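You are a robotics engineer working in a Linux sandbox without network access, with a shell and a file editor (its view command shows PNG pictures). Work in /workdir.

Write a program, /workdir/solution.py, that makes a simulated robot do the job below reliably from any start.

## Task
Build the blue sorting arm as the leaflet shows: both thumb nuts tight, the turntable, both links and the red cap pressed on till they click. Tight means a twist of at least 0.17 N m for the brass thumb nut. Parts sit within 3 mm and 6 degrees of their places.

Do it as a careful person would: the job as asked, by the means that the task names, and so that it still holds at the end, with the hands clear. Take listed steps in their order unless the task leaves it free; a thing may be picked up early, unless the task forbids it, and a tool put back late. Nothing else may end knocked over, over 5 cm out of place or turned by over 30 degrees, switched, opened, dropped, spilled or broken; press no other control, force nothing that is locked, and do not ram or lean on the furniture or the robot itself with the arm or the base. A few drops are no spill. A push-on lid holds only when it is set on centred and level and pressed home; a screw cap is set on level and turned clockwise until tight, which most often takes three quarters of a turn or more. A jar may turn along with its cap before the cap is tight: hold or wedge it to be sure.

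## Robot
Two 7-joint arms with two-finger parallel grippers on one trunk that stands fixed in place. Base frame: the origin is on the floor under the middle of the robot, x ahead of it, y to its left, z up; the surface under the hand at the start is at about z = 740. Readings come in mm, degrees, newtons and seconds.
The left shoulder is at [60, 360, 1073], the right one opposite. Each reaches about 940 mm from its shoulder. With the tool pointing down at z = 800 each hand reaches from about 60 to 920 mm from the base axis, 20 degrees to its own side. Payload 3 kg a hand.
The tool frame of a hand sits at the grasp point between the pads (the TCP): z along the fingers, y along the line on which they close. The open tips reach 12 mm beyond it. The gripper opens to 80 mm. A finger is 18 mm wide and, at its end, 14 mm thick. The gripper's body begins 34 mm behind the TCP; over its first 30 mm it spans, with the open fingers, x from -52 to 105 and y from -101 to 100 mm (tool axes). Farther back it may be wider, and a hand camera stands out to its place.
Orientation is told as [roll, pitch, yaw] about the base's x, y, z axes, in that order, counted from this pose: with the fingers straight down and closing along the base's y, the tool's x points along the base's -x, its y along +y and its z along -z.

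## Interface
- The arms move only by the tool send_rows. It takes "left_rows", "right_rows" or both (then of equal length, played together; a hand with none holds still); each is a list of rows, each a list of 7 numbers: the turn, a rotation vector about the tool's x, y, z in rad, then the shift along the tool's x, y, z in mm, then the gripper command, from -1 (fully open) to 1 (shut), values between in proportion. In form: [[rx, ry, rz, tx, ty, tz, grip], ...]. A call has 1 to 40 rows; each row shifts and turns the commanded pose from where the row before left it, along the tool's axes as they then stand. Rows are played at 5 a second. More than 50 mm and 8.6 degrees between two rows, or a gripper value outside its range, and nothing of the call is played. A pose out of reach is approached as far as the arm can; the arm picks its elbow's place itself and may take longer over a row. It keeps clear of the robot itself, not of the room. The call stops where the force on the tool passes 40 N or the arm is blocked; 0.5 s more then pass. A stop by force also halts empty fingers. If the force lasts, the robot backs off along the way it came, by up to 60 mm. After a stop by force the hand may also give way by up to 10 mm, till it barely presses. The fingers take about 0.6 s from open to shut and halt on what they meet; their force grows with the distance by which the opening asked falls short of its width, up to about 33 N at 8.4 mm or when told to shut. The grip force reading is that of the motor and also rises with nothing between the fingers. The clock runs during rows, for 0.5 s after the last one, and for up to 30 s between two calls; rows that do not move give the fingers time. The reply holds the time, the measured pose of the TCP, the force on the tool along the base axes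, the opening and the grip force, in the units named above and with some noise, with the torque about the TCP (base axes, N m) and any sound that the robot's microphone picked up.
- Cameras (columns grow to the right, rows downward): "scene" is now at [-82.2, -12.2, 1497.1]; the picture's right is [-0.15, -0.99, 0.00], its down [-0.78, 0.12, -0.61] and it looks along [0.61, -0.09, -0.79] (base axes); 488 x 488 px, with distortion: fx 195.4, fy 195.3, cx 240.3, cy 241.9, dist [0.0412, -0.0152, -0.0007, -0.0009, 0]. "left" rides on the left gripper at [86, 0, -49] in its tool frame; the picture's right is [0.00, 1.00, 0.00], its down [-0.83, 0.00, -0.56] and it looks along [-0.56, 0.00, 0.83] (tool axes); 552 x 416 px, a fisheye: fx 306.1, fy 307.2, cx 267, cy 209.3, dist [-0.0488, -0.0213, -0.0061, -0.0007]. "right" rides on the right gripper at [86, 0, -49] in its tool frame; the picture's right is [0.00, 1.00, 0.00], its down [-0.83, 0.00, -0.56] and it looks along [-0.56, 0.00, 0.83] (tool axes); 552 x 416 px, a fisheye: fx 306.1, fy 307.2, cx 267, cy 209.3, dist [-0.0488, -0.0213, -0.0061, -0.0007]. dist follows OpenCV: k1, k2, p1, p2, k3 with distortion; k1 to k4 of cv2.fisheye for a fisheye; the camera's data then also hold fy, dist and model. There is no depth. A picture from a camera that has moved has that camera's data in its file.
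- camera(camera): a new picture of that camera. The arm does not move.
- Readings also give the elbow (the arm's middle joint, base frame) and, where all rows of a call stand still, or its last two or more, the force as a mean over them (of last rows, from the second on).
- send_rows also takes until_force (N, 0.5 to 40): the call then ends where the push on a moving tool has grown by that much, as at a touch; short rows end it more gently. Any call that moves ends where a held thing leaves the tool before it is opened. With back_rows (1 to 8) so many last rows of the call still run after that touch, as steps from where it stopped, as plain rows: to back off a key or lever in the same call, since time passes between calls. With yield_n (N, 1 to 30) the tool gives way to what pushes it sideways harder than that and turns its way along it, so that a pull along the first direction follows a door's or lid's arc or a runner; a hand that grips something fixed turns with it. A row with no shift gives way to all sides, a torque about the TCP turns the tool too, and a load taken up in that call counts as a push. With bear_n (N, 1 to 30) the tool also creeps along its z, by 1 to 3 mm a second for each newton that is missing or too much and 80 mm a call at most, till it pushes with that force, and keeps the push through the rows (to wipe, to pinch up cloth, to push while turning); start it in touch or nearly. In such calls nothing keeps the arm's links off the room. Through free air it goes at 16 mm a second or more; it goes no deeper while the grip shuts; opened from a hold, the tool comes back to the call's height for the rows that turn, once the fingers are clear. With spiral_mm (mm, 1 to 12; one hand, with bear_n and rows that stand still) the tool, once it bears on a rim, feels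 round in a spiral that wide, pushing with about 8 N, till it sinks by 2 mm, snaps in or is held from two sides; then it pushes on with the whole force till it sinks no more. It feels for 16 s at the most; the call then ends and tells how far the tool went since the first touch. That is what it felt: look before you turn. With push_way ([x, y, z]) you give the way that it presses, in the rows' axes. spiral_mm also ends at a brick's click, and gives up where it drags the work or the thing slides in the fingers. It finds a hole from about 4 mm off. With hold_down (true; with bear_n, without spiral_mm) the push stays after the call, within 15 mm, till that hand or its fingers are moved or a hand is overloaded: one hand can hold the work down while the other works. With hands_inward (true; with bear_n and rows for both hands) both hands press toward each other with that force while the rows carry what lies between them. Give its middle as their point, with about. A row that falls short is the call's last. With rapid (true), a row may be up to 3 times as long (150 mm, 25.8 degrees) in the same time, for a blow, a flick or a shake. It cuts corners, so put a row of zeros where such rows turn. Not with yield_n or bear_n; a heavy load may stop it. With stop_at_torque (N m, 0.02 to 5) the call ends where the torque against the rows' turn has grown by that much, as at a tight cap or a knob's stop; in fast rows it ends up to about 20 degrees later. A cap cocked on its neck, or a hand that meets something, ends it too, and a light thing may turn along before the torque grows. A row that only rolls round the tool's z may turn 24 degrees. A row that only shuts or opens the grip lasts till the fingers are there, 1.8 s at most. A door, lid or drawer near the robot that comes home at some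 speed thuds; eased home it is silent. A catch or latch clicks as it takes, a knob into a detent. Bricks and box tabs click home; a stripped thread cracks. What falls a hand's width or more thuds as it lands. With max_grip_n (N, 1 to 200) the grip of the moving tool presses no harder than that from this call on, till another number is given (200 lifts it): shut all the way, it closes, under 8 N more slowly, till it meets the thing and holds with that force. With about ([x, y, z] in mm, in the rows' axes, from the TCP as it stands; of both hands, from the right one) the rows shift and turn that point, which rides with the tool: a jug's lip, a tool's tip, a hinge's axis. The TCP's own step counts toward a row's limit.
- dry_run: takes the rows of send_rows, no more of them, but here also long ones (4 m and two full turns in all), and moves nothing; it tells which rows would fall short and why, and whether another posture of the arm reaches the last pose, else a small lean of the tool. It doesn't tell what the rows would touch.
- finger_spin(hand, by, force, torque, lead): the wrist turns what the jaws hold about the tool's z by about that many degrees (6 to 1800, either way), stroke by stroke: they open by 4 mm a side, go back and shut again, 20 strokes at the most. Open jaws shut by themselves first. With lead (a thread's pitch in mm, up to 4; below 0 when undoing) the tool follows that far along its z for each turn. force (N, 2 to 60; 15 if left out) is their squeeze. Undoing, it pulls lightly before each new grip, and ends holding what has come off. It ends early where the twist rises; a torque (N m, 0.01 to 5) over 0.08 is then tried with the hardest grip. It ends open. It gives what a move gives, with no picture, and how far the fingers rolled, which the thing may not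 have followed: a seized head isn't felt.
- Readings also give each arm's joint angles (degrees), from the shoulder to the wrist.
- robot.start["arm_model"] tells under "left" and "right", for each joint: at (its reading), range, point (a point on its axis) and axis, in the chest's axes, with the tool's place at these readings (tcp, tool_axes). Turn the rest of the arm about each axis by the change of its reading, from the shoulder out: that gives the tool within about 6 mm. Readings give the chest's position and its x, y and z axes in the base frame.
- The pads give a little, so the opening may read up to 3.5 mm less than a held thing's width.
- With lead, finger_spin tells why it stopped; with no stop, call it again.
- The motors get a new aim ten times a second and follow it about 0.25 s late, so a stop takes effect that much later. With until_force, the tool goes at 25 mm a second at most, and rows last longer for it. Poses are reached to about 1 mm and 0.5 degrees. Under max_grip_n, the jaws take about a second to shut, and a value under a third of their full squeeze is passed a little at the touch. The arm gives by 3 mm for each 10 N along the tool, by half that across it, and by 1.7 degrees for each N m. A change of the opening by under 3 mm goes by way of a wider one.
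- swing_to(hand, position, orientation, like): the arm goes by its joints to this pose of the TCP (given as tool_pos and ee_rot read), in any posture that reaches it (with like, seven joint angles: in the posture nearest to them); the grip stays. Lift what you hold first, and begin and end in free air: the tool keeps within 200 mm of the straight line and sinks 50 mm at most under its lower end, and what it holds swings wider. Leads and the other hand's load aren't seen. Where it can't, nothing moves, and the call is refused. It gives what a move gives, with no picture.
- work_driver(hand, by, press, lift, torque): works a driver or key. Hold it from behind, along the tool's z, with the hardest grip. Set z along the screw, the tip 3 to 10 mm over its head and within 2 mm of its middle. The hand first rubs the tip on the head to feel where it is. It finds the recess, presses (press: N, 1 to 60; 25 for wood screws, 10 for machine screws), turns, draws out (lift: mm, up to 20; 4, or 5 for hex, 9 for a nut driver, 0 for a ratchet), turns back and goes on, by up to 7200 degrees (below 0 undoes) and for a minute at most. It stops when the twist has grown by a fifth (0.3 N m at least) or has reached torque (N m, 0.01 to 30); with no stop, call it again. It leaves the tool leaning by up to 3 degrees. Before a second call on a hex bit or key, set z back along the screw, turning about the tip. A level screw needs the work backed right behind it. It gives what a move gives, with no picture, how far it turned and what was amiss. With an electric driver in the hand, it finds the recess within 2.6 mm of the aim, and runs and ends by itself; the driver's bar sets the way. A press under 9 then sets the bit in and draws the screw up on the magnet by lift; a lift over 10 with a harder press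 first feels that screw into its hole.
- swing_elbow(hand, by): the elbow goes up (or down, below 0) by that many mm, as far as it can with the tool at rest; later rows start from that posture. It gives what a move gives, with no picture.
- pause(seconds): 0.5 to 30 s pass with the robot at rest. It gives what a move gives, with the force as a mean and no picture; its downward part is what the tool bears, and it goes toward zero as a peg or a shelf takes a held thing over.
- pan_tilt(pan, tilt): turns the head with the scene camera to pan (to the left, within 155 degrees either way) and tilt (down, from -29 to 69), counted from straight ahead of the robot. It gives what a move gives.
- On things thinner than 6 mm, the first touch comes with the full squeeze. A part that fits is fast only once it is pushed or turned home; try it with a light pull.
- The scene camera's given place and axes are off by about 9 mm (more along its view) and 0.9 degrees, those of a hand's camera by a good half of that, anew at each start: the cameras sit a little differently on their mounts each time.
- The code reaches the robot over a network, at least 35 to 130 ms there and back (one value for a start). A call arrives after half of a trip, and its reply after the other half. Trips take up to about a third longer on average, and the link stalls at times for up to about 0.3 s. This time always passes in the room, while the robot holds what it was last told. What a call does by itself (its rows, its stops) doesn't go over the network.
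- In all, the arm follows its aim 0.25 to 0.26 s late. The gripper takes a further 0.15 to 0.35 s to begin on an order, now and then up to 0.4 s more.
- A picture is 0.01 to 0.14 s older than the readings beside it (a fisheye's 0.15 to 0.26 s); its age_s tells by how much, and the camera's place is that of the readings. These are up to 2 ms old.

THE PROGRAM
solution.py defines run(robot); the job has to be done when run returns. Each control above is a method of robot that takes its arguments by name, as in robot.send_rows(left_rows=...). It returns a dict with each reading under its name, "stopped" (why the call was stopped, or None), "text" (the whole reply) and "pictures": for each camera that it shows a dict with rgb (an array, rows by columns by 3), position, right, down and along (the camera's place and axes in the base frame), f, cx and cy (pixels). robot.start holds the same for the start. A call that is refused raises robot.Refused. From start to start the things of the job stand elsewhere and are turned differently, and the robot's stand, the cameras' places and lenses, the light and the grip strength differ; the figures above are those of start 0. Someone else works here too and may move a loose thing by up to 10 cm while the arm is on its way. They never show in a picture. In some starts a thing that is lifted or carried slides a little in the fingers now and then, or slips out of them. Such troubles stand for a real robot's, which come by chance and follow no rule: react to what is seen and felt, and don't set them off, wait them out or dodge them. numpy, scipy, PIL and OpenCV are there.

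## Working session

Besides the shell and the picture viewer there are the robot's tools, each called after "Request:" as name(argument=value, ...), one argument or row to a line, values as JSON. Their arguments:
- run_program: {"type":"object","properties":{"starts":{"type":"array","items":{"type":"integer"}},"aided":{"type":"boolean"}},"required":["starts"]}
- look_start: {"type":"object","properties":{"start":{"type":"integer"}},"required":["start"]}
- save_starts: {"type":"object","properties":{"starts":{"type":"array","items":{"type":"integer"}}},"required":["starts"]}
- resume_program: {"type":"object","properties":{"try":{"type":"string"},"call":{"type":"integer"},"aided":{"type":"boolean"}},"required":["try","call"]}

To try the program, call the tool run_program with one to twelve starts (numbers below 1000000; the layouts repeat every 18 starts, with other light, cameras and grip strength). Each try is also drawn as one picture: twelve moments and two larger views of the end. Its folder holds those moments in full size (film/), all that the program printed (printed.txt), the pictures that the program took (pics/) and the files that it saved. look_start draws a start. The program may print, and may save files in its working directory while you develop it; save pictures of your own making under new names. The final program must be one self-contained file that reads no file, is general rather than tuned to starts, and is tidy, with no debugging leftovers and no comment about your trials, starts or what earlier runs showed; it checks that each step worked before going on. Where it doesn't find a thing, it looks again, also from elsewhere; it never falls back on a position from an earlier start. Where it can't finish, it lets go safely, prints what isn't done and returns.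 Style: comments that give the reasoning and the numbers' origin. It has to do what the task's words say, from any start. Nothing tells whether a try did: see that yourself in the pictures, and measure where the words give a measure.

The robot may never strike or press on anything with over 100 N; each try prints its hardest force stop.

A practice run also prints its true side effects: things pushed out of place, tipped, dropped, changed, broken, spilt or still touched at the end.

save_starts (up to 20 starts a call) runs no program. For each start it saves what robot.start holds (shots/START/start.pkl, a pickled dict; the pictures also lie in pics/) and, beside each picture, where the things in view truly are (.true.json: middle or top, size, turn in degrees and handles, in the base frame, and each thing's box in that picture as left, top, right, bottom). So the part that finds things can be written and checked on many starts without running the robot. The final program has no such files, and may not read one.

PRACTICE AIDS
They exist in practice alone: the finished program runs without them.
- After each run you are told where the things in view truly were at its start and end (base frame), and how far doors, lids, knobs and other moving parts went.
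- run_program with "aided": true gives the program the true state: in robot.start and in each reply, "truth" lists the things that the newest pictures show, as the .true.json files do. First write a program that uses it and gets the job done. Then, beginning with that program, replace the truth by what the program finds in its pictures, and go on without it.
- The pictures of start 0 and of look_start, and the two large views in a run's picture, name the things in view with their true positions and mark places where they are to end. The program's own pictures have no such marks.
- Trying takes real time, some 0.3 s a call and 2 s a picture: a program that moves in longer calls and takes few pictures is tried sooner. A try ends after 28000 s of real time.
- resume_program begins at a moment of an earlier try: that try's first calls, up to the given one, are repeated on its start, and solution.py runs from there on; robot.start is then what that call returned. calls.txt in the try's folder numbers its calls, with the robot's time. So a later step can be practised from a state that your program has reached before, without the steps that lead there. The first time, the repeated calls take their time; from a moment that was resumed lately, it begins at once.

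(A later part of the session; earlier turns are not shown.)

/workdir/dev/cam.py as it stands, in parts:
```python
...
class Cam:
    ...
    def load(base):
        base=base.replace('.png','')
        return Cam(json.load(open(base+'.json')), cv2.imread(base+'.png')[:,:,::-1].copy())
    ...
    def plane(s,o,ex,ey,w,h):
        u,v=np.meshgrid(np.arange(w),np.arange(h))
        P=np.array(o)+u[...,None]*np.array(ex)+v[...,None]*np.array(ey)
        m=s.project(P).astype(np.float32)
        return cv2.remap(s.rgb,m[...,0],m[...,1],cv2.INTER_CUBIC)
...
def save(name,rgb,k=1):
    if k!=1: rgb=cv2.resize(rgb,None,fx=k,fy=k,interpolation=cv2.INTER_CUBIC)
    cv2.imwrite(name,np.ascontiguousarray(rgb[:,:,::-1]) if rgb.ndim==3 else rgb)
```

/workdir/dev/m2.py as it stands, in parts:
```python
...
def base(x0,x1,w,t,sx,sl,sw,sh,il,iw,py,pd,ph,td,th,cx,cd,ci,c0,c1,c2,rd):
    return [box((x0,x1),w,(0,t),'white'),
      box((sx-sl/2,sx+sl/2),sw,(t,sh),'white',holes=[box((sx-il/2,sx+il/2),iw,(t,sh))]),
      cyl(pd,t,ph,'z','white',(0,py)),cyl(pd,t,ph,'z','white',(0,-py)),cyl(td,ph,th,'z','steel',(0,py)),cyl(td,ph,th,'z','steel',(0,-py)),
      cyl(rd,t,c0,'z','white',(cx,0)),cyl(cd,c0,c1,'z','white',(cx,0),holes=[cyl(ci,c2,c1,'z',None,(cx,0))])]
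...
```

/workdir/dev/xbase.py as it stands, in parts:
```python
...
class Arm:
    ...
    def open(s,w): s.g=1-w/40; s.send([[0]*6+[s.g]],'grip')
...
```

View /workdir/v/a.png

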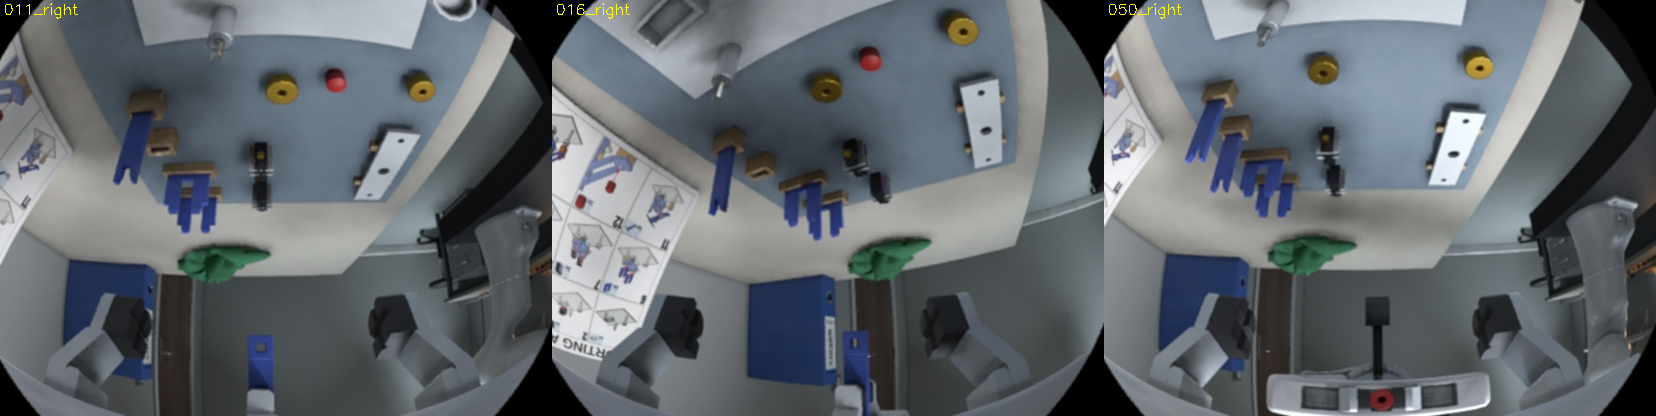

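```bash
cd /workdir/dev && python3 - <<'E'
from cam import *
ims=[]
for n in('011','016'):
    c=Cam.load(f'../runs/015_start1/pics/{n}_right')
    im=c.plane([600-20,94.5,928+35],[.1,0,0],[0,0,-.1],400,450)
    im=(255*(im/255.)**.6).astype(np.uint8)
    for k in range(0,450,50): cv2.line(im,(0,k),(12,k),(255,255,0),1); cv2.line(im,(k,0),(k,12),(255,255,0),1)
    ims.append(im)
c=Cam.load('../runs/015_start1/pics/050_right'); im=cv2.resize(c.rgb[371:416,257:297],None,fx=10,fy=10,interpolation=cv2.INTER_CUBIC); ims.append((255*(im/255.)**.6).astype(np.uint8))
save('../v/a.png',np.hstack(ims))
E
```

```text
(no output)
```

View /workdir/v/a.png

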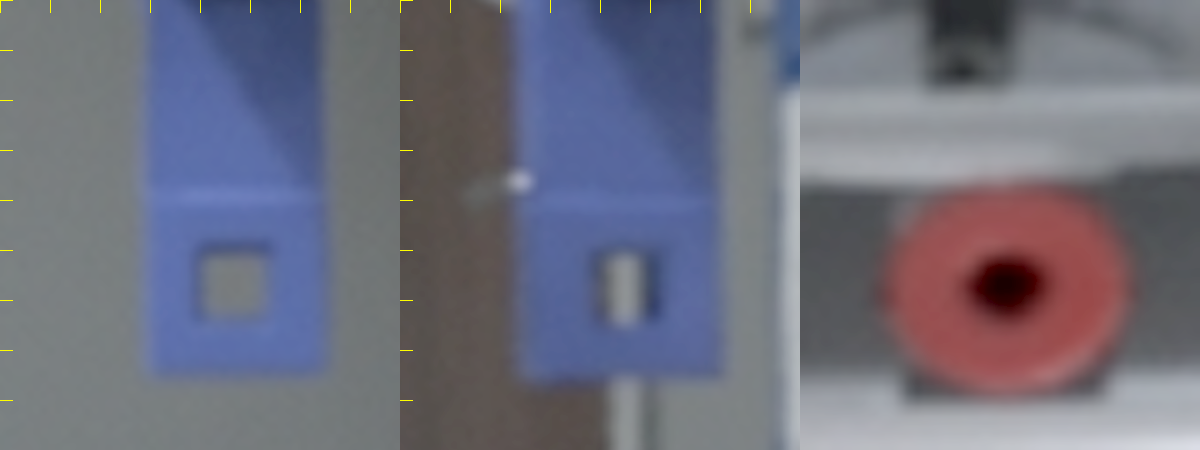

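```bash
cd /workdir
ls runs/007_start18/pics; cat runs/007_start18/printed.txt | cut -c1-150; cd dev && python3 - <<'E'
from cam import *
import json
Bs={}
for s in range(18):
    for c in('scene','left','right'):
        for t in json.load(open(f'../shots/{s}/pics/000_{c}.true.json'))['things']:
            if 'clamp' in t['name']: Bs[s]=(t['centre'][0]+155,t['centre'][1]-235)
            if 'side plate' in t['name'] and s not in Bs: Bs.setdefault((s,'sp'),[]).append(t['centre'])
print(Bs)
ims=[]
for s in range(0,18,2):
    if s not in Bs: continue
    c=Cam.load(f'../shots/{s}/pics/000_scene'); B=Bs[s]
    im=c.plane([B[0]+500,B[1]+900,745],[0,-4,0],[-4,0,0],420,240).copy()
    cv2.putText(im,str(s),(3,14),0,.5,(255,255,0),1); ims.append(im)
while len(ims)%3: ims.append(ims[0]*0)
save('../v/a.png',np.vstack([np.hstack(ims[i:i+3]) for i in range(0,len(ims),3)]))
E
```

```text
000_left.json
000_left.png
000_right.json
000_right.png
000_scene.json
000_scene.png
003_left.json
003_left.png
006_left.json
006_left.png
008_left.json
008_left.png
012_right.json
012_right.png
014_right.json
014_right.png
016_right.json
016_right.png
019_scene.json
019_scene.png
[ 430  330 1060] 0 15 [ 2.2  0.3 -1.1] [432.2, 330.3, 1058.9] [0.0, 14.9, 0.2] [15.7, -21.0, -10.9, 140.0, -2.3, 75.5, 7.1] None
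[ 600  330 1060] 0 15 [-3.6  4.4  1.2] [596.4, 334.4, 1061.2] [0.0, 14.9, -0.3] [14.6, 7.7, -12.7, 108.1, 2.1, 79.3, 0.9] None
[ 450   60 1060] 0 15 [ 2.3 -4.1 -1.2] [452.3, 55.9, 1058.8] [0.1, 15.1, 0.2] [30.2, -0.9, 4.5, 119.6, 8.9, 74.0, 31.4] None
[ 430 -330 1060] 0 15 [ 1.  -3.2  0.3] [431.0, -333.2, 1060.3] [0.1, 14.9, -0.1] [-8.7, -21.3, 11.4, 140.0, 4.8, 75.9, -0.3] None
[ 600 -330 1060] 0 15 [0.8 3.4 1.1] [600.8, -326.6, 1061.1] [0.1, 15.1, -0.1] [-8.5, 8.6, 12.4, 106.9, -0.7, 79.7, 4.3] None
[ 600  -60 1060] 0 15 [-3.5  0.9 -1.3] [596.5, -59.1, 1058.7] [-0.1, 15.1, 0.3] [9.2, 22.0, 21.6, 90.2, -0.5, 82.4, 30.1] None
{0: (570.0, -95.0), 1: (620.0, -95.0), 2: (620.0, 5.0), 3: (570.0, 5.0), 4: (670.0, -95.0), 5: (670.0, 55.0), 6: (620.0, 5.0), 7: (520.0, 55.0), 8: (620.0, -45.0), 9: (720.0, -95.0), 10: (670.0, 5.0), 11: (620.0, -145.0), 12: (620.0, -145.0), 13: (670.0, -95.0), 14: (720.0, -45.0), 15: (620.0, -45.0), 16: (570.0, 5.0), 17: (670.0, -95.0)}
```

View /workdir/v/a.png

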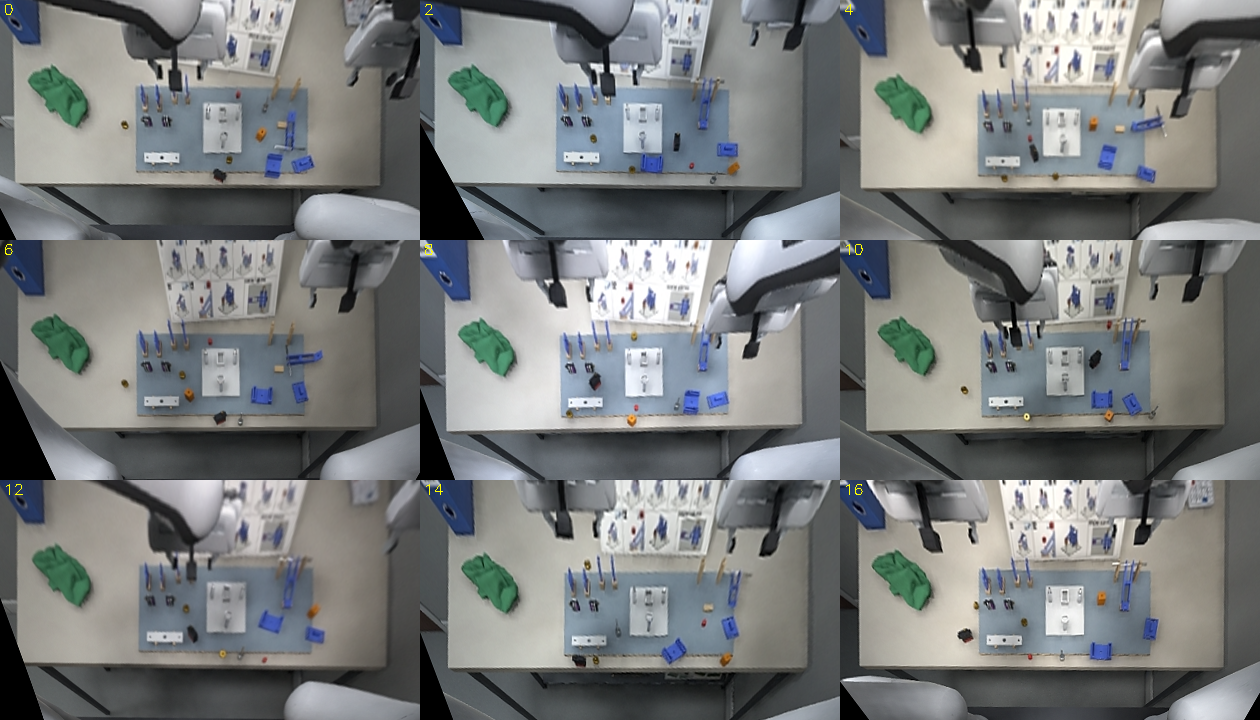

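```bash
mkdir -p /workdir/src && cd /workdir
cat > build.sh <<'E'
#!/bin/sh
# ./build.sh [extra dev files]  -> solution.py (and dev/sol.py for offline use)
cd /workdir
python3 - "$@" <<'P'
import glob,sys
body='\n\n\n'.join(open(f).read().strip('\n') for f in sorted(glob.glob('src/*.py')))+'\n'
open('dev/sol.py','w').write(body)
open('solution.py','w').write(body+''.join('\n\n'+open(f).read() for f in sys.argv[1:]))
P
python3 -m py_compile solution.py
E
chmod +x build.sh
cat > src/10_geometry.py <<'E'
"""Build the blue sorting arm as its leaflet shows.

The hand cameras are first calibrated on the kit's base.  Then each part, in the leaflet's order,
is found and measured by fitting its model to the pictures, carried with a grip that is clear at
both ends, felt into its place, and looked at again.  A part that lies the wrong way up is first
set down the right way; one that slid, fell or did not go home is found and fitted anew.

Lengths are in mm, angles in degrees, forces in N.  A pose is a 4 x 4 matrix in the base frame.
"""
import functools
import itertools
import math

import cv2
import numpy as np
from scipy.spatial import ConvexHull, cKDTree
from scipy.spatial.transform import Rotation


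class Trouble(Exception):
    """An attempt has failed; after a fresh look another may succeed."""


# --------------------------------------------------------------------------------------------
# Poses
# --------------------------------------------------------------------------------------------

X, Y, Z = np.eye(3)
SAME = np.eye(4)


def norm(v):
    return np.linalg.norm(v, axis=-1)


def unit(v):
    v = np.asarray(v, float)
    return v / (norm(v)[..., None] + 1e-12)


def angle(a, b):
    return np.degrees(np.arccos(np.clip((unit(a) * unit(b)).sum(-1), -1, 1)))


def frame(axes=None, place=(0, 0, 0)):
    pose = np.eye(4)
    if axes is not None:
        pose[:3, :3] = axes
    pose[:3, 3] = place
    return pose


def shift(*place):
    return frame(None, place if len(place) == 3 else place[0])


def spin(axis, degrees, about=(0, 0, 0)):
    axes = Rotation.from_rotvec(unit(axis) * math.radians(degrees)).as_matrix()
    return frame(axes, about - axes @ about)


def align(a, b, about=(0, 0, 0)):
    """The smallest turn that takes direction a to b."""
    axis = np.cross(unit(a), unit(b))
    if norm(axis) < 1e-6:
        axis = np.cross(a, X if abs(unit(a)[0]) < 0.9 else Y)
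    return spin(axis, angle(a, b), about)


def inv(pose):
    return frame(pose[:3, :3].T, -pose[:3, :3].T @ pose[:3, 3])


def apply(pose, points):
    return np.asarray(points) @ pose[:3, :3].T + pose[:3, 3]


def twist(v):
    """Pose from a shift and a rotation vector (rad); untwist is the reverse."""
    return frame(Rotation.from_rotvec(v[3:]).as_matrix(), v[:3])


def untwist(pose):
    return np.r_[pose[:3, 3], Rotation.from_matrix(pose[:3, :3]).as_rotvec()]


def apart(a, b, point=(0, 0, 0)):
    """Distance (of a point that rides with them) and angle between two poses."""
    cosine = (np.trace(a[:3, :3].T @ b[:3, :3]) - 1) / 2
    return norm(apply(a, point) - apply(b, point)), math.degrees(math.acos(np.clip(cosine, -1, 1)))


def between(a, b, step, turn=8.0):
    """Poses on the straight way from a to b, without a, at most step mm and turn degrees apart."""
    way = untwist(inv(a) @ b)
    count = max(1, math.ceil(max(norm(way[:3]) / step, math.degrees(norm(way[3:])) / turn)))
    return [a @ twist(way * k / count) for k in range(1, count + 1)]


# --------------------------------------------------------------------------------------------
# Shapes: unions of convex prisms with holes
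# --------------------------------------------------------------------------------------------

class Solid:
    """A convex body between two outlines.  Paint only adds edges and colour to a face."""

    def __init__(self, low, high, colour=None, holes=(), smooth=False, paint=False):
        self.low, self.high, self.colour = low, high, colour
        self.holes, self.smooth, self.paint = holes, smooth, paint
        self.corners = np.vstack([low, high])
        end = np.cross(low[1] - low[0], low[2] - low[1])
        normals = unit(np.vstack([np.cross(np.roll(low, -1, 0) - low, high - low), end, end]))
        on = np.vstack([low, low[:1], high[:1]])
        normals *= np.sign(((on - self.corners.mean(0)) * normals).sum(1))[:, None]
        self.planes = np.c_[normals, (normals * on).sum(1)]

    def edges(self, step):
        """Points along the edges, each with the edge's direction."""
        found = [np.zeros((0, 6))]
        if self.smooth:
            for ring in (self.low, self.high):
                middle = ring.mean(0)
                u, v = ring[0] - middle, ring[len(ring) // 4] - middle
                count = max(8, round(2 * math.pi * norm(u) / step))
                a = (np.arange(count)[:, None] + 0.5) * 2 * math.pi / count
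                found.append(np.c_[middle + u * np.cos(a) + v * np.sin(a),
                                   unit(v * np.cos(a) - u * np.sin(a))])
            return np.vstack(found)
        ends = np.vstack([np.roll(self.low, -1, 0), np.roll(self.high, -1, 0), self.high])
        for a, b in zip(np.vstack([self.low, self.high, self.low]), ends):
            count = max(round(norm(b - a) / step), int(norm(b - a) > 2.2))
            along = (np.arange(count)[:, None] + 0.5) / max(count, 1)
            found.append(np.c_[a + (b - a) * along, np.tile(unit(b - a), (count, 1))])
        return np.vstack(found)

    def skin(self, step):
        """Points on all faces and edges."""
        def spread(a, b):
            count = math.ceil(np.max(norm(b - a)) / step) + 1
            return np.linspace(a, b, count).reshape(-1, 3)

        rims = [spread(ring, np.roll(ring, -1, 0)) for ring in (self.low, self.high)]
        return np.vstack([spread(*rims)] + [spread(rim, rim.mean(0) + 0 * rim) for rim in rims])


def prism(outline, start, end, axis='z', colour=None, **more):
    """An outline drawn out along an axis: (x, y) along z, (x, z) along y."""
    order = {'z': [0, 1, 2], 'y': [0, 2, 1]}[axis]
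    low, high = (np.c_[outline, np.full(len(outline), float(h))][:, order] for h in (start, end))
    return Solid(low, high, colour, **more)


def box(xs, ys, zs, colour=None, **more):
    """Each extent is a pair of limits, or a width about zero."""
    (x0, x1), (y0, y1), zs = (sorted(v) if np.ndim(v) else (-v / 2, v / 2) for v in (xs, ys, zs))
    return prism([(x0, y0), (x1, y0), (x1, y1), (x0, y1)], *zs, 'z', colour, **more)


def rod(diameter, start, end, colour=None, at=(0, 0), axis='z', **more):
    a = np.linspace(0, 2 * math.pi, 24 if diameter > 12 else 12, endpoint=False)
    ring = np.c_[np.cos(a), np.sin(a)] * diameter / 2 + at
    return prism(ring, start, end, axis, colour, smooth=True, **more)


def around(middle, width):
    return middle - width / 2, middle + width / 2


def thin(points, cell):
    """One point of each cell of a grid."""
    return points[np.unique(np.round(points / cell).astype(int), axis=0, return_index=True)[1]]


class Shape:
    """Solids together, with what the cameras and the collision tests need of them."""

    def __init__(self, solids, step=2.0):
        self.solids, self.step = solids, step
        self.bodies = [s for s in solids if not s.paint]
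        self.holes = [(i, hole) for i, body in enumerate(self.bodies) for hole in body.holes]
        every = self.bodies + [hole for _, hole in self.holes]
        self.planes = np.vstack([s.planes for s in every])
        self.first = np.cumsum([0] + [len(s.planes) for s in every])[:-1]
        self.sign = np.where(np.arange(len(self.planes)) < sum(len(s.planes) for s in self.bodies), 1, -1)
        self.corners = np.vstack([s.corners for s in self.bodies])
        self.low, self.high = self.corners.min(0), self.corners.max(0)
        self.middle = (self.low + self.high) / 2
        self.radius = norm(self.corners - self.middle).max()

    def inside(self, points):
        within = np.maximum.reduceat(points @ self.planes[:, :3].T - self.planes[:, 3], self.first, 1) < 1e-6
        for j, (i, _) in enumerate(self.holes, len(self.bodies)):
            within[:, i] &= ~within[:, j]
        return within[:, :len(self.bodies)].any(1)

    def hides(self, points, eye, slack=0.2):
        """Which points the shape hides from the eye; slack keeps it from hiding its own skin."""
        gap = self.planes[:, 3] - slack * self.sign - points @ self.planes[:, :3].T
        rate = (eye - points) @ self.planes[:, :3].T + 1e-9
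        cut = gap / rate
        enter = np.maximum(np.maximum.reduceat(np.where(rate < 0, cut, -1e9), self.first, 1), 0)
        leave = np.minimum(np.minimum.reduceat(np.where(rate > 0, cut, 1e9), self.first, 1), 1)
        hit = enter < leave
        for j, (i, _) in enumerate(self.holes, len(self.bodies)):
            hit[:, i] &= (enter[:, j] > enter[:, i]) | (leave[:, j] < leave[:, i])
        return hit[:, :len(self.bodies)].any(1)

    @functools.cached_property
    def edges(self):
        """True edges only: a small ring round a seam between flush solids lies just half inside."""
        found = []
        a = np.arange(24)[:, None] * math.pi / 12 + 0.1
        for solid in self.solids + [hole for _, hole in self.holes]:
            edge = solid.edges(self.step)
            u = unit(np.cross(edge[:, 3:], (0.31, 0.53, 0.79)))[:, None]
            ring = edge[:, None, :3] + 0.45 * (u * np.cos(a) + np.cross(edge[:, None, 3:], u) * np.sin(a))
            count = self.inside(ring.reshape(-1, 3)).reshape(-1, 24).sum(1)
            found.append(edge[solid.paint | ((count % 24 > 0) & (abs(count - 12) > 1))])
        return np.vstack(found)

    @functools.cached_property
    def shafts(self):
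        """Points along the axes of the round bodies, with direction and radius."""
        found = [np.zeros((0, 7))]
        for body in self.bodies:
            if body.smooth:
                a, b = body.low.mean(0), body.high.mean(0)
                count = max(1, round(norm(b - a) / self.step))
                points = a + (b - a) * (np.arange(count)[:, None] + 0.5) / count
                found.append(np.c_[points, np.tile([*unit(b - a), norm(body.low[0] - a)], (count, 1))])
        return np.vstack(found)

    def lines(self, eye):
        """The edges, and the outlines of the round bodies as seen from the eye."""
        middle, axis, radius = self.shafts[:, :3], self.shafts[:, 3:6], self.shafts[:, 6:]
        out = eye - middle
        out -= axis * (out * axis).sum(1, keepdims=True)
        near = np.minimum(radius / (norm(out)[:, None] + 1e-9), 1)
        side = np.cross(axis, unit(out)) * np.sqrt(1 - near ** 2)
        return np.vstack([self.edges] + [np.c_[middle + radius * (unit(out) * near + k * side), axis]
                                         for k in (1, -1)])

    @functools.cached_property
    def cloud(self):
        """Points on the surface, dense along the edges, for collision tests.  Slabs add edges only."""
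        faces = [thin(s.skin(3.0), 5.0) for s in self.bodies if np.sort(np.ptp(s.corners, axis=0))[1] < 100]
        edges = [s.edges(2.5)[:, :3] for s in self.bodies]
        return thin(np.vstack([self.corners] + edges + faces), 1.6)
E
cat > src/20_kit.py <<'E'
# --------------------------------------------------------------------------------------------
# The kit.  Sizes were measured in close pictures of the parts.  Each part is drawn as it stands
# in the finished arm, with its origin underneath: x runs from the rest post to the large servo,
# y along the two studs.
# --------------------------------------------------------------------------------------------

TABLE = 740.0   # from the task
MAT = 9.0       # thickness of the board on which the kit is laid out
BOTH = (1, -1)

BASE = Shape([box((-130, 60), 150, (0, 8), 'white'),
              box(around(10, 48.7), 28.6, (8, 21), 'white', holes=[box(around(10, 41), 21.4, (8, 21))]),
              *[rod(13.8, 8, 44, 'white', (0, 56 * k)) for k in BOTH],
              *[rod(6, 44, 60, 'steel', (0, 56 * k)) for k in BOTH],
              rod(11.8, 8, 55, 'white', (-110, 0)),
              rod(27, 55, 65.5, 'white', (-110, 0), holes=[rod(21, 59, 65.5, None, (-110, 0))])], 3.0)


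def slotted_rack(x, y, size, slot):
    return box(around(x, size[0]), around(y, size[1]), (0, size[2]), 'wood',
               holes=[box(around(x, slot[0]), around(y, slot[1]), (0, size[2]))])


# The board and its racks, about the place where the base stands on it.
BOARD = Shape([box((-200, 140), 680, (-MAT, 0), 'board')], 10.0)
RACKS = Shape([*[slotted_rack(60, y, (59.5, 16.3, 11.6), (50.7, 7.7)) for y in (300, 245)],
               *[slotted_rack(75, y, (29.2, 17.2, 19.7), (20.8, 8.6)) for y in (185, 135)],
               *[box(around(-155, 50), around(235 + 35 * k, 7.7), (0, 8), 'wood') for k in BOTH],
               box(around(-20, 21.5), around(-235, 36), (0, 8), 'wood'),
               *[box(around(90, 21.5), around(-235 + 38 * k, 8), (0, 65), 'wood',
                     holes=[box(around(90, 8), around(-235 + 38 * k, 8), (58, 65))]) for k in BOTH]], 3.0)

# The leaflet, about the middle of its foot; it leans back by 30 degrees.
LEAFLET = Shape([box((0, 3), 420, (0, 340), 'white')], 10.0)
LEAFLET_LEAN = spin(Y, 30)


class Kind:
    """A kind of part.

    spins: into how many equal steps its symmetry about z divides a turn (12 stands for round).
    flips: whether it is the same upside down.
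    holds: where the pads can take it: (point, closing axis, width, cost).
    """

    def __init__(self, name, colour, solids, holds, spins=1, flips=False, step=2.0):
        self.name, self.colour, self.holds = name, colour, holds
        self.shape, self.round = Shape(solids, step), spins == 12
        overs = [SAME, spin(Y, 180, self.shape.middle)] if flips else [SAME]
        self.alike = np.array([over @ spin(Z, 360 * k / spins) for over in overs for k in range(spins)])

    @functools.cached_property
    def centre(self):
        """Centre of gravity; steel weighs about six times as much as the plastics."""
        mass = [ConvexHull(s.corners).volume * (6 if s.colour == 'steel' else 1) for s in self.shape.bodies]
        return np.average([s.corners.mean(0) for s in self.shape.bodies], axis=0, weights=mass)

    @functools.cached_property
    def rests(self):
        """The poses in which the part lies still on the plane z = 0, the upright one first."""
        found = []
        planes = ConvexHull(self.shape.corners).equations
        for down in planes[np.argsort(planes[:, 2]), :3]:
            if self.round:
                down = np.array([math.hypot(*down[:2]), 0, down[2]])
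            if any(angle(self.alike[:, :3, :3] @ down, -pose[2, :3]).min() < 12 for pose in found):
                continue
            pose = self.grounded(align(down, -Z))
            if self.footing(pose) > 0.1 * apply(pose, self.centre)[2]:
                found.append(pose)
        return found

    def grounded(self, pose):
        """The pose moved so that the centre of gravity is over the origin and the part touches z = 0."""
        centre = apply(pose, self.centre)
        return shift(-centre[0], -centre[1], -apply(pose, self.shape.corners)[:, 2].min()) @ pose

    def footing(self, pose):
        """How far the centre of gravity lies within the footprint of a grounded pose."""
        corners = apply(pose, self.shape.corners)
        feet = corners[corners[:, 2] < 0.5, :2]
        return -ConvexHull(np.vstack([feet + d for d in 0.01 * np.eye(3, 2)])).equations[:, 2].max()

    def nearest(self, pose, to):
        """Of the poses that put the part just where pose does, the one most like another."""
        options = pose @ self.alike
        best = options[np.argmax((options[:, :3, :3] * to[:3, :3]).sum((1, 2)))]
        if self.round:
            turn = best[:3, :3].T @ to[:3, :3]
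            best = best @ spin(Z, math.degrees(math.atan2(turn[1, 0] - turn[0, 1], turn[0, 0] + turn[1, 1])))
        return best


SERVO = Kind('large servo', 'black',
             [box((-10, 30), 20, (0, 36), 'black'), box((-17, 37), 20, (27, 29.5), 'black'),
              rod(11, 36, 41, 'black'), box(6, 6, (41, 47.5), 'brass'),
              *[box((-8, 28), (10 * k, 10.3 * k), (2, 12), 'red', paint=True) for k in BOTH]],
             [((10, 0, 28), Y, 20, 0), ((10, 0, 18), Y, 20, 0.5), ((10, 0, 14), X, 40, 1),
              ((10, 0, 8), X, 40, 1), ((19, 0, 18), Z, 36, 2)])

PLATE = Kind('clamp plate', 'white',
             [box(36, 136, (0, 5), 'white', holes=[rod(14, 0, 5), *[rod(6.7, 0, 5, None, (0, 56 * k)) for k in BOTH]])],
             [((0, 0, 2.5), X, 36, 0), ((0, 20.5, 2.5), X, 36, 0.5), ((0, 40, 2.5), X, 36, 1.5),
              ((8, 25, 2.5), Z, 5, 3)], spins=2, flips=True, step=3.0)

NUT = Kind('thumb nut', 'brass', [rod(24.6, 0, 14, 'brass', holes=[rod(6.3, 0, 14)])],
           [((0, 0, 7), Y, 24.5, 0), ((6, 0, 7), Z, 14, 3)], spins=12, flips=True)

TURNTABLE = Kind('turntable', 'blue',
                 [box(55.7, 84, (0, 6), 'blue', holes=[box(6.5, 6.5, (0, 6))]),
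                  *[box(55.7, around(32 * k, 12.5), (6, 20), 'blue', holes=[box(49, around(32 * k, 5.8), (6, 20))])
                    for k in BOTH]],
                 [((0, 0, 3), X, 56, 0), ((0, 32, 10), X, 56, 3), ((0, 32, 15), Y, 12.8, 3),
                  ((18, 0, 3), Z, 6, 4)], spins=2, step=3.0)

SIDE = Kind('side plate', 'blue',
            [box(48, 5, (0, 17.6), 'blue'), *[box((7 * k, 24 * k), 5, (17.6, 47), 'blue') for k in BOTH],
             *[box((7 * k, 17.8 * k), 5, (47, 57), 'blue') for k in BOTH]],
            [((0, 0, 38), X, 48, 0), ((0, 0, 28), X, 48, 0.3), ((15.5, 0, 40), Y, 5, 1.5)], spins=2)

SMALL = Kind('small servo', 'black',
             [box(12.8, (-15.7, 11.2), (0, 28.5), 'black'),
              *[box((6.4 * k, 11.3 * k), (2.9 * j, 5.4 * j), (0, 28.5), 'white') for k in BOTH for j in BOTH],
              rod(11.5, 11.2, 15.3, 'black', (0, 22), 'y'), box(5.7, (15.3, 20.7), around(22, 5.7), 'brass')],
             [((0, -11.5, 20), X, 13, 0), ((0, -11.5, 12), X, 13, 0.5), ((0, 2.5, 22), Y, 36.8, 1.5),
              ((0, 0, 14), X, 23, 2), ((0, -3, 14.3), Z, 28.8, 2)])

BRIDGE = Kind('bridge', 'blue',
              [box(48, 79, (0, 5), 'blue', holes=[box(37, around(32 * k, 6), (0, 5)) for k in BOTH]),
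               box(10, 30, (5, 17), 'blue')],
              [((0, 0, 12), X, 10, 0), ((0, 0, 12), Y, 30, 0.5), ((0, 0, 2.5), X, 48, 1.5),
               ((15, 0, 2.5), Z, 5, 4)], spins=2, step=3.0)

# The link is pressed on at its hole, so a grip costs the more the farther it is from there.
LINK = Kind('link', 'blue',
            [box(18, 6, (0, 71), 'blue', holes=[prism([(-3.4, 5.6), (3.4, 5.6), (3.4, 12.4), (-3.4, 12.4)], -3, 3, 'y')]),
             *[prism([(2.7 * k, 71), (9 * k, 71), (9 * k, 84), (5.7 * k, 84)], -3, 3, 'y', 'blue') for k in BOTH]],
            [*[((0, 0, z), Y, 6, z / 20 - 2) for z in (46, 52, 60)],
             *[((0, 0, z), X, 18, z / 12) for z in (12, 24, 36, 48, 60)]], spins=2)

MAGNET = Kind('electromagnet', 'steel', [rod(20, 0, 16, 'steel'), rod(5, 16, 62.5, 'steel')],
              [((0, 0, 32), Y, 5, 0), ((0, 0, 42), Y, 5, 0.5), ((0, 0, 22), Y, 5, 0.5), ((0, 0, 9), Y, 20, 0)],
              spins=12)

HEAD = Kind('wooden head', 'orange', [box(26, 26, (0, 30), 'orange', holes=[rod(6.2, 0, 30)])],
            [((0, 0, 20), Y, 26, 0), ((0, 0, 14), Y, 26, 0.2), ((4, 0, 15), Z, 30, 3)], spins=4, flips=True)

FOREARM = Kind('forearm', 'blue',
               [box(30, 28, (0, 4.5), 'blue', holes=[rod(6.5, 0, 4.5)]), box((60, 70), 20, (24.5, 32), 'blue'),
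                *[prism([(15, 0), (117, 46), (117, 59), (15, 10)], 10 * k, 14 * k, 'y', 'blue') for k in BOTH],
                rod(4.5, -62, 62, 'steel', (109.7, 52), 'y')],
               [((65, 0, 28.5), Y, 28, 0), ((80, 0, 36), Y, 28, 0.5), ((48, 0, 20.5), Y, 28, 1)], step=3.0)

CAP = Kind('red cap', 'red', [rod(16, 0, 13.5, 'red', holes=[rod(5.5, 0, 11.5)])],
           [((0, 0, 7), Y, 16, 0), ((0, 0, 7), Z, 14, 3)], spins=12)


class Thing:
    """A shape at a pose; the pose is None while it is not known."""

    def __init__(self, shape, pose=None):
        self.shape, self.pose = shape, pose

    @property
    def middle(self):
        return apply(self.pose, self.shape.middle)


class Part(Thing):
    """One part and how it is fitted.

    place: its pose on the base; rack: its pose on the board as the kit is laid out, if it has one.
    way, lead: the direction in which it goes home, and for how far it is guided on that way.
    mates: the parts that decide where it goes, since they have some play on the base.
    """

    def __init__(self, kind, place, lead, mates=(), rack=None, way=-Z, clicks=False, side=0):
        super().__init__(kind.shape)
        self.kind, self.place, self.lead, self.mates = kind, place, lead, mates
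        self.rack, self.way, self.clicks = rack, way, clicks
        self.name = ('', 'left ', 'right ')[side] + kind.name
        self.fitted = False


def leaflet_steps():
    """The parts in the leaflet's order.  Heights add up from the sizes above."""
    def facing(k):
        return spin(Z, 0 if k > 0 else 180)

    servo = Part(SERVO, shift(0, 0, 8), 13)
    plate = Part(PLATE, shift(0, 0, 44), 17, rack=shift(-155, 235, 8))
    nuts = [Part(NUT, shift(0, 56 * k, 49), 12, side=k) for k in BOTH]
    turntable = Part(TURNTABLE, shift(0, 0, 50), 6, [servo], clicks=True)
    sides = [Part(SIDE, shift(0, 32 * k, 56), 14, [turntable], shift(60, y, 0), side=k)
             for k, y in ((-1, 245), (1, 300))]
    smalls = [Part(SMALL, shift(0, 32 * k, 74) @ facing(k), 40, [side], shift(-20, y, 0) @ facing(k), side=k)
              for k, y, side in zip((-1, 1), (215, 290), sides)]
    bridge = Part(BRIDGE, shift(0, 0, 103), 11, sides)
    links = [Part(LINK, shift(0, 50.5 * k, 87), 6, [small], shift(75, y, 0), -k * Y, True, k)
             for k, y, small in zip((-1, 1), (135, 185), smalls)]
    magnet = Part(MAGNET, shift(-110, 0, 59), 7)
    head = Part(HEAD, shift(-110, 0, 75), 47, [magnet])
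    forearm = Part(FOREARM, shift(-110, 0, 105), 17, [magnet], shift(-20, -235, 8))
    cap = Part(CAP, shift(-110, 0, 110), 12, [magnet], clicks=True)
    return [servo, plate, *nuts, turntable, *sides, *smalls, bridge, *links, magnet, head, forearm, cap]
E
./build.sh && cd dev && python3 - <<'E'
import time; t=time.time()
from sol import *
for k in (SERVO,PLATE,NUT,TURNTABLE,SIDE,SMALL,BRIDGE,LINK,MAGNET,HEAD,FOREARM,CAP):
    print(k.name,len(k.shape.edges),len(k.shape.cloud),k.centre.round(1),[tuple((-r[2,:3]).round(2).tolist()) for r in k.rests])
print([(len(s.edges),len(s.cloud)) for s in(BASE,BOARD,RACKS,LEAFLET)],time.time()-t)
E
```

```text
large servo 506 643 [ 9.8  0.  19.3] [(-0.0, -0.0, -1.0), (-0.97, -0.0, -0.25), (0.97, -0.0, -0.25), (-0.0, -1.0, -0.0), (-0.0, 1.0, -0.0), (-0.79, -0.0, 0.61), (0.39, -0.0, 0.92)]
clamp plate 298 618 [0.  0.  2.5] [(-0.0, -0.0, -1.0), (-1.0, -0.0, -0.0)]
thumb nut 98 138 [-0.  0.  7.] [(-0.0, -0.0, -1.0), (1.0, -0.0, -0.0)]
turntable 596 1094 [0.  0.  7.1] [(-0.0, -0.0, -1.0), (-1.0, -0.0, -0.0), (0.0, -0.0, 1.0)]
side plate 312 421 [ 0.   0.  24.7] [(-0.0, -0.0, -1.0), (-1.0, -0.0, -0.0), (-0.0, -1.0, -0.0)]
small servo 460 478 [ 0.  -1.1 14.6] [(-0.0, -0.0, -1.0), (-0.0, 0.9, -0.44), (-0.0, -1.0, -0.0), (-1.0, -0.0, -0.0), (1.0, -0.0, -0.0), (0.0, -0.0, 1.0)]
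bridge 372 656 [0.  0.  3.9] [(-0.0, -0.0, -1.0), (-0.53, -0.0, 0.85), (0.0, -0.0, 1.0)]
link 288 388 [ 0.   0.  39.2] [(-0.0, -1.0, -0.0), (-1.0, -0.0, -0.0)]
electromagnet 78 154 [-0.  -0.  12.7] [(-0.0, -0.0, -1.0), (1.0, -0.0, -0.0)]
wooden head 184 310 [ 0.  0. 15.] [(-0.0, -0.0, -1.0), (-0.0, -1.0, -0.0)]
forearm 493 873 [75.4  0.  35. ] [(0.42, -0.0, -0.91), (-0.38, -0.0, 0.92)]
red cap 68 82 [-0.   0.   6.7] [(-0.0, -0.0, -1.0), (1.0, -0.0, -0.0), (0.0, -0.0, 1.0)]
[(896, 1401), (412, 1648), (1312, 1917), (308, 1224)] 0.9075071811676025
```

```bash
cd /workdir && grep -h -i -B1 -A2 "short\|reach" runs/00[2-6]*/printed.txt | cut -c1-500 | head -30; grep -h -n "dry_run" runs/00[2-6]*/solution.py | cut -c1-220; python3 - <<'E'
import pickle
st=pickle.load(open('shots/1/start.pkl','rb'))
print({k:v for k,v in st['pictures']['left'].items() if k!='rgb'})
E
grep -n "CAM_R" dev/base.py
```

```text
90 53.0 [550.6, -29.5, 979.4] [0.0, 0.2, 90.0] [-0.7, -0.1, 0.7] 40.1 0.1
{'stopped': None, 'text': 'right hand would fall short: row 1 (row 1: the arm would meet the other arm; short by 528.0 mm and 0.0 degrees; no clear posture reaches the last pose from here)', 'right hand would fall short': 'row 1 (row 1: the arm would meet the other arm; short by 528.0 mm and 0.0 degrees; no clear posture reaches the last pose from here)', 'pictures': {}}
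82:    print(robot.dry_run(right_rows=[[0,0,0,-600,0,0,0]]))
{'position': array([ 509.4,  121. , 1051.8]), 'right': array([-5.0e-04,  1.0e+00,  1.8e-03]), 'down': array([ 8.270e-01, -6.000e-04,  5.622e-01]), 'along': array([ 0.5622,  0.0017, -0.827 ]), 'f': 306.1, 'cx': 267.0, 'cy': 209.3, 'fy': 307.2, 'dist': array([-0.0488, -0.0213, -0.0061, -0.0007]), 'model': 'fisheye', 'age_s': 0.202}
15:CAM_R = np.array([[0, 1, 0], [-0.827, 0, -0.562], [-0.562, 0, 0.827]]).T
```

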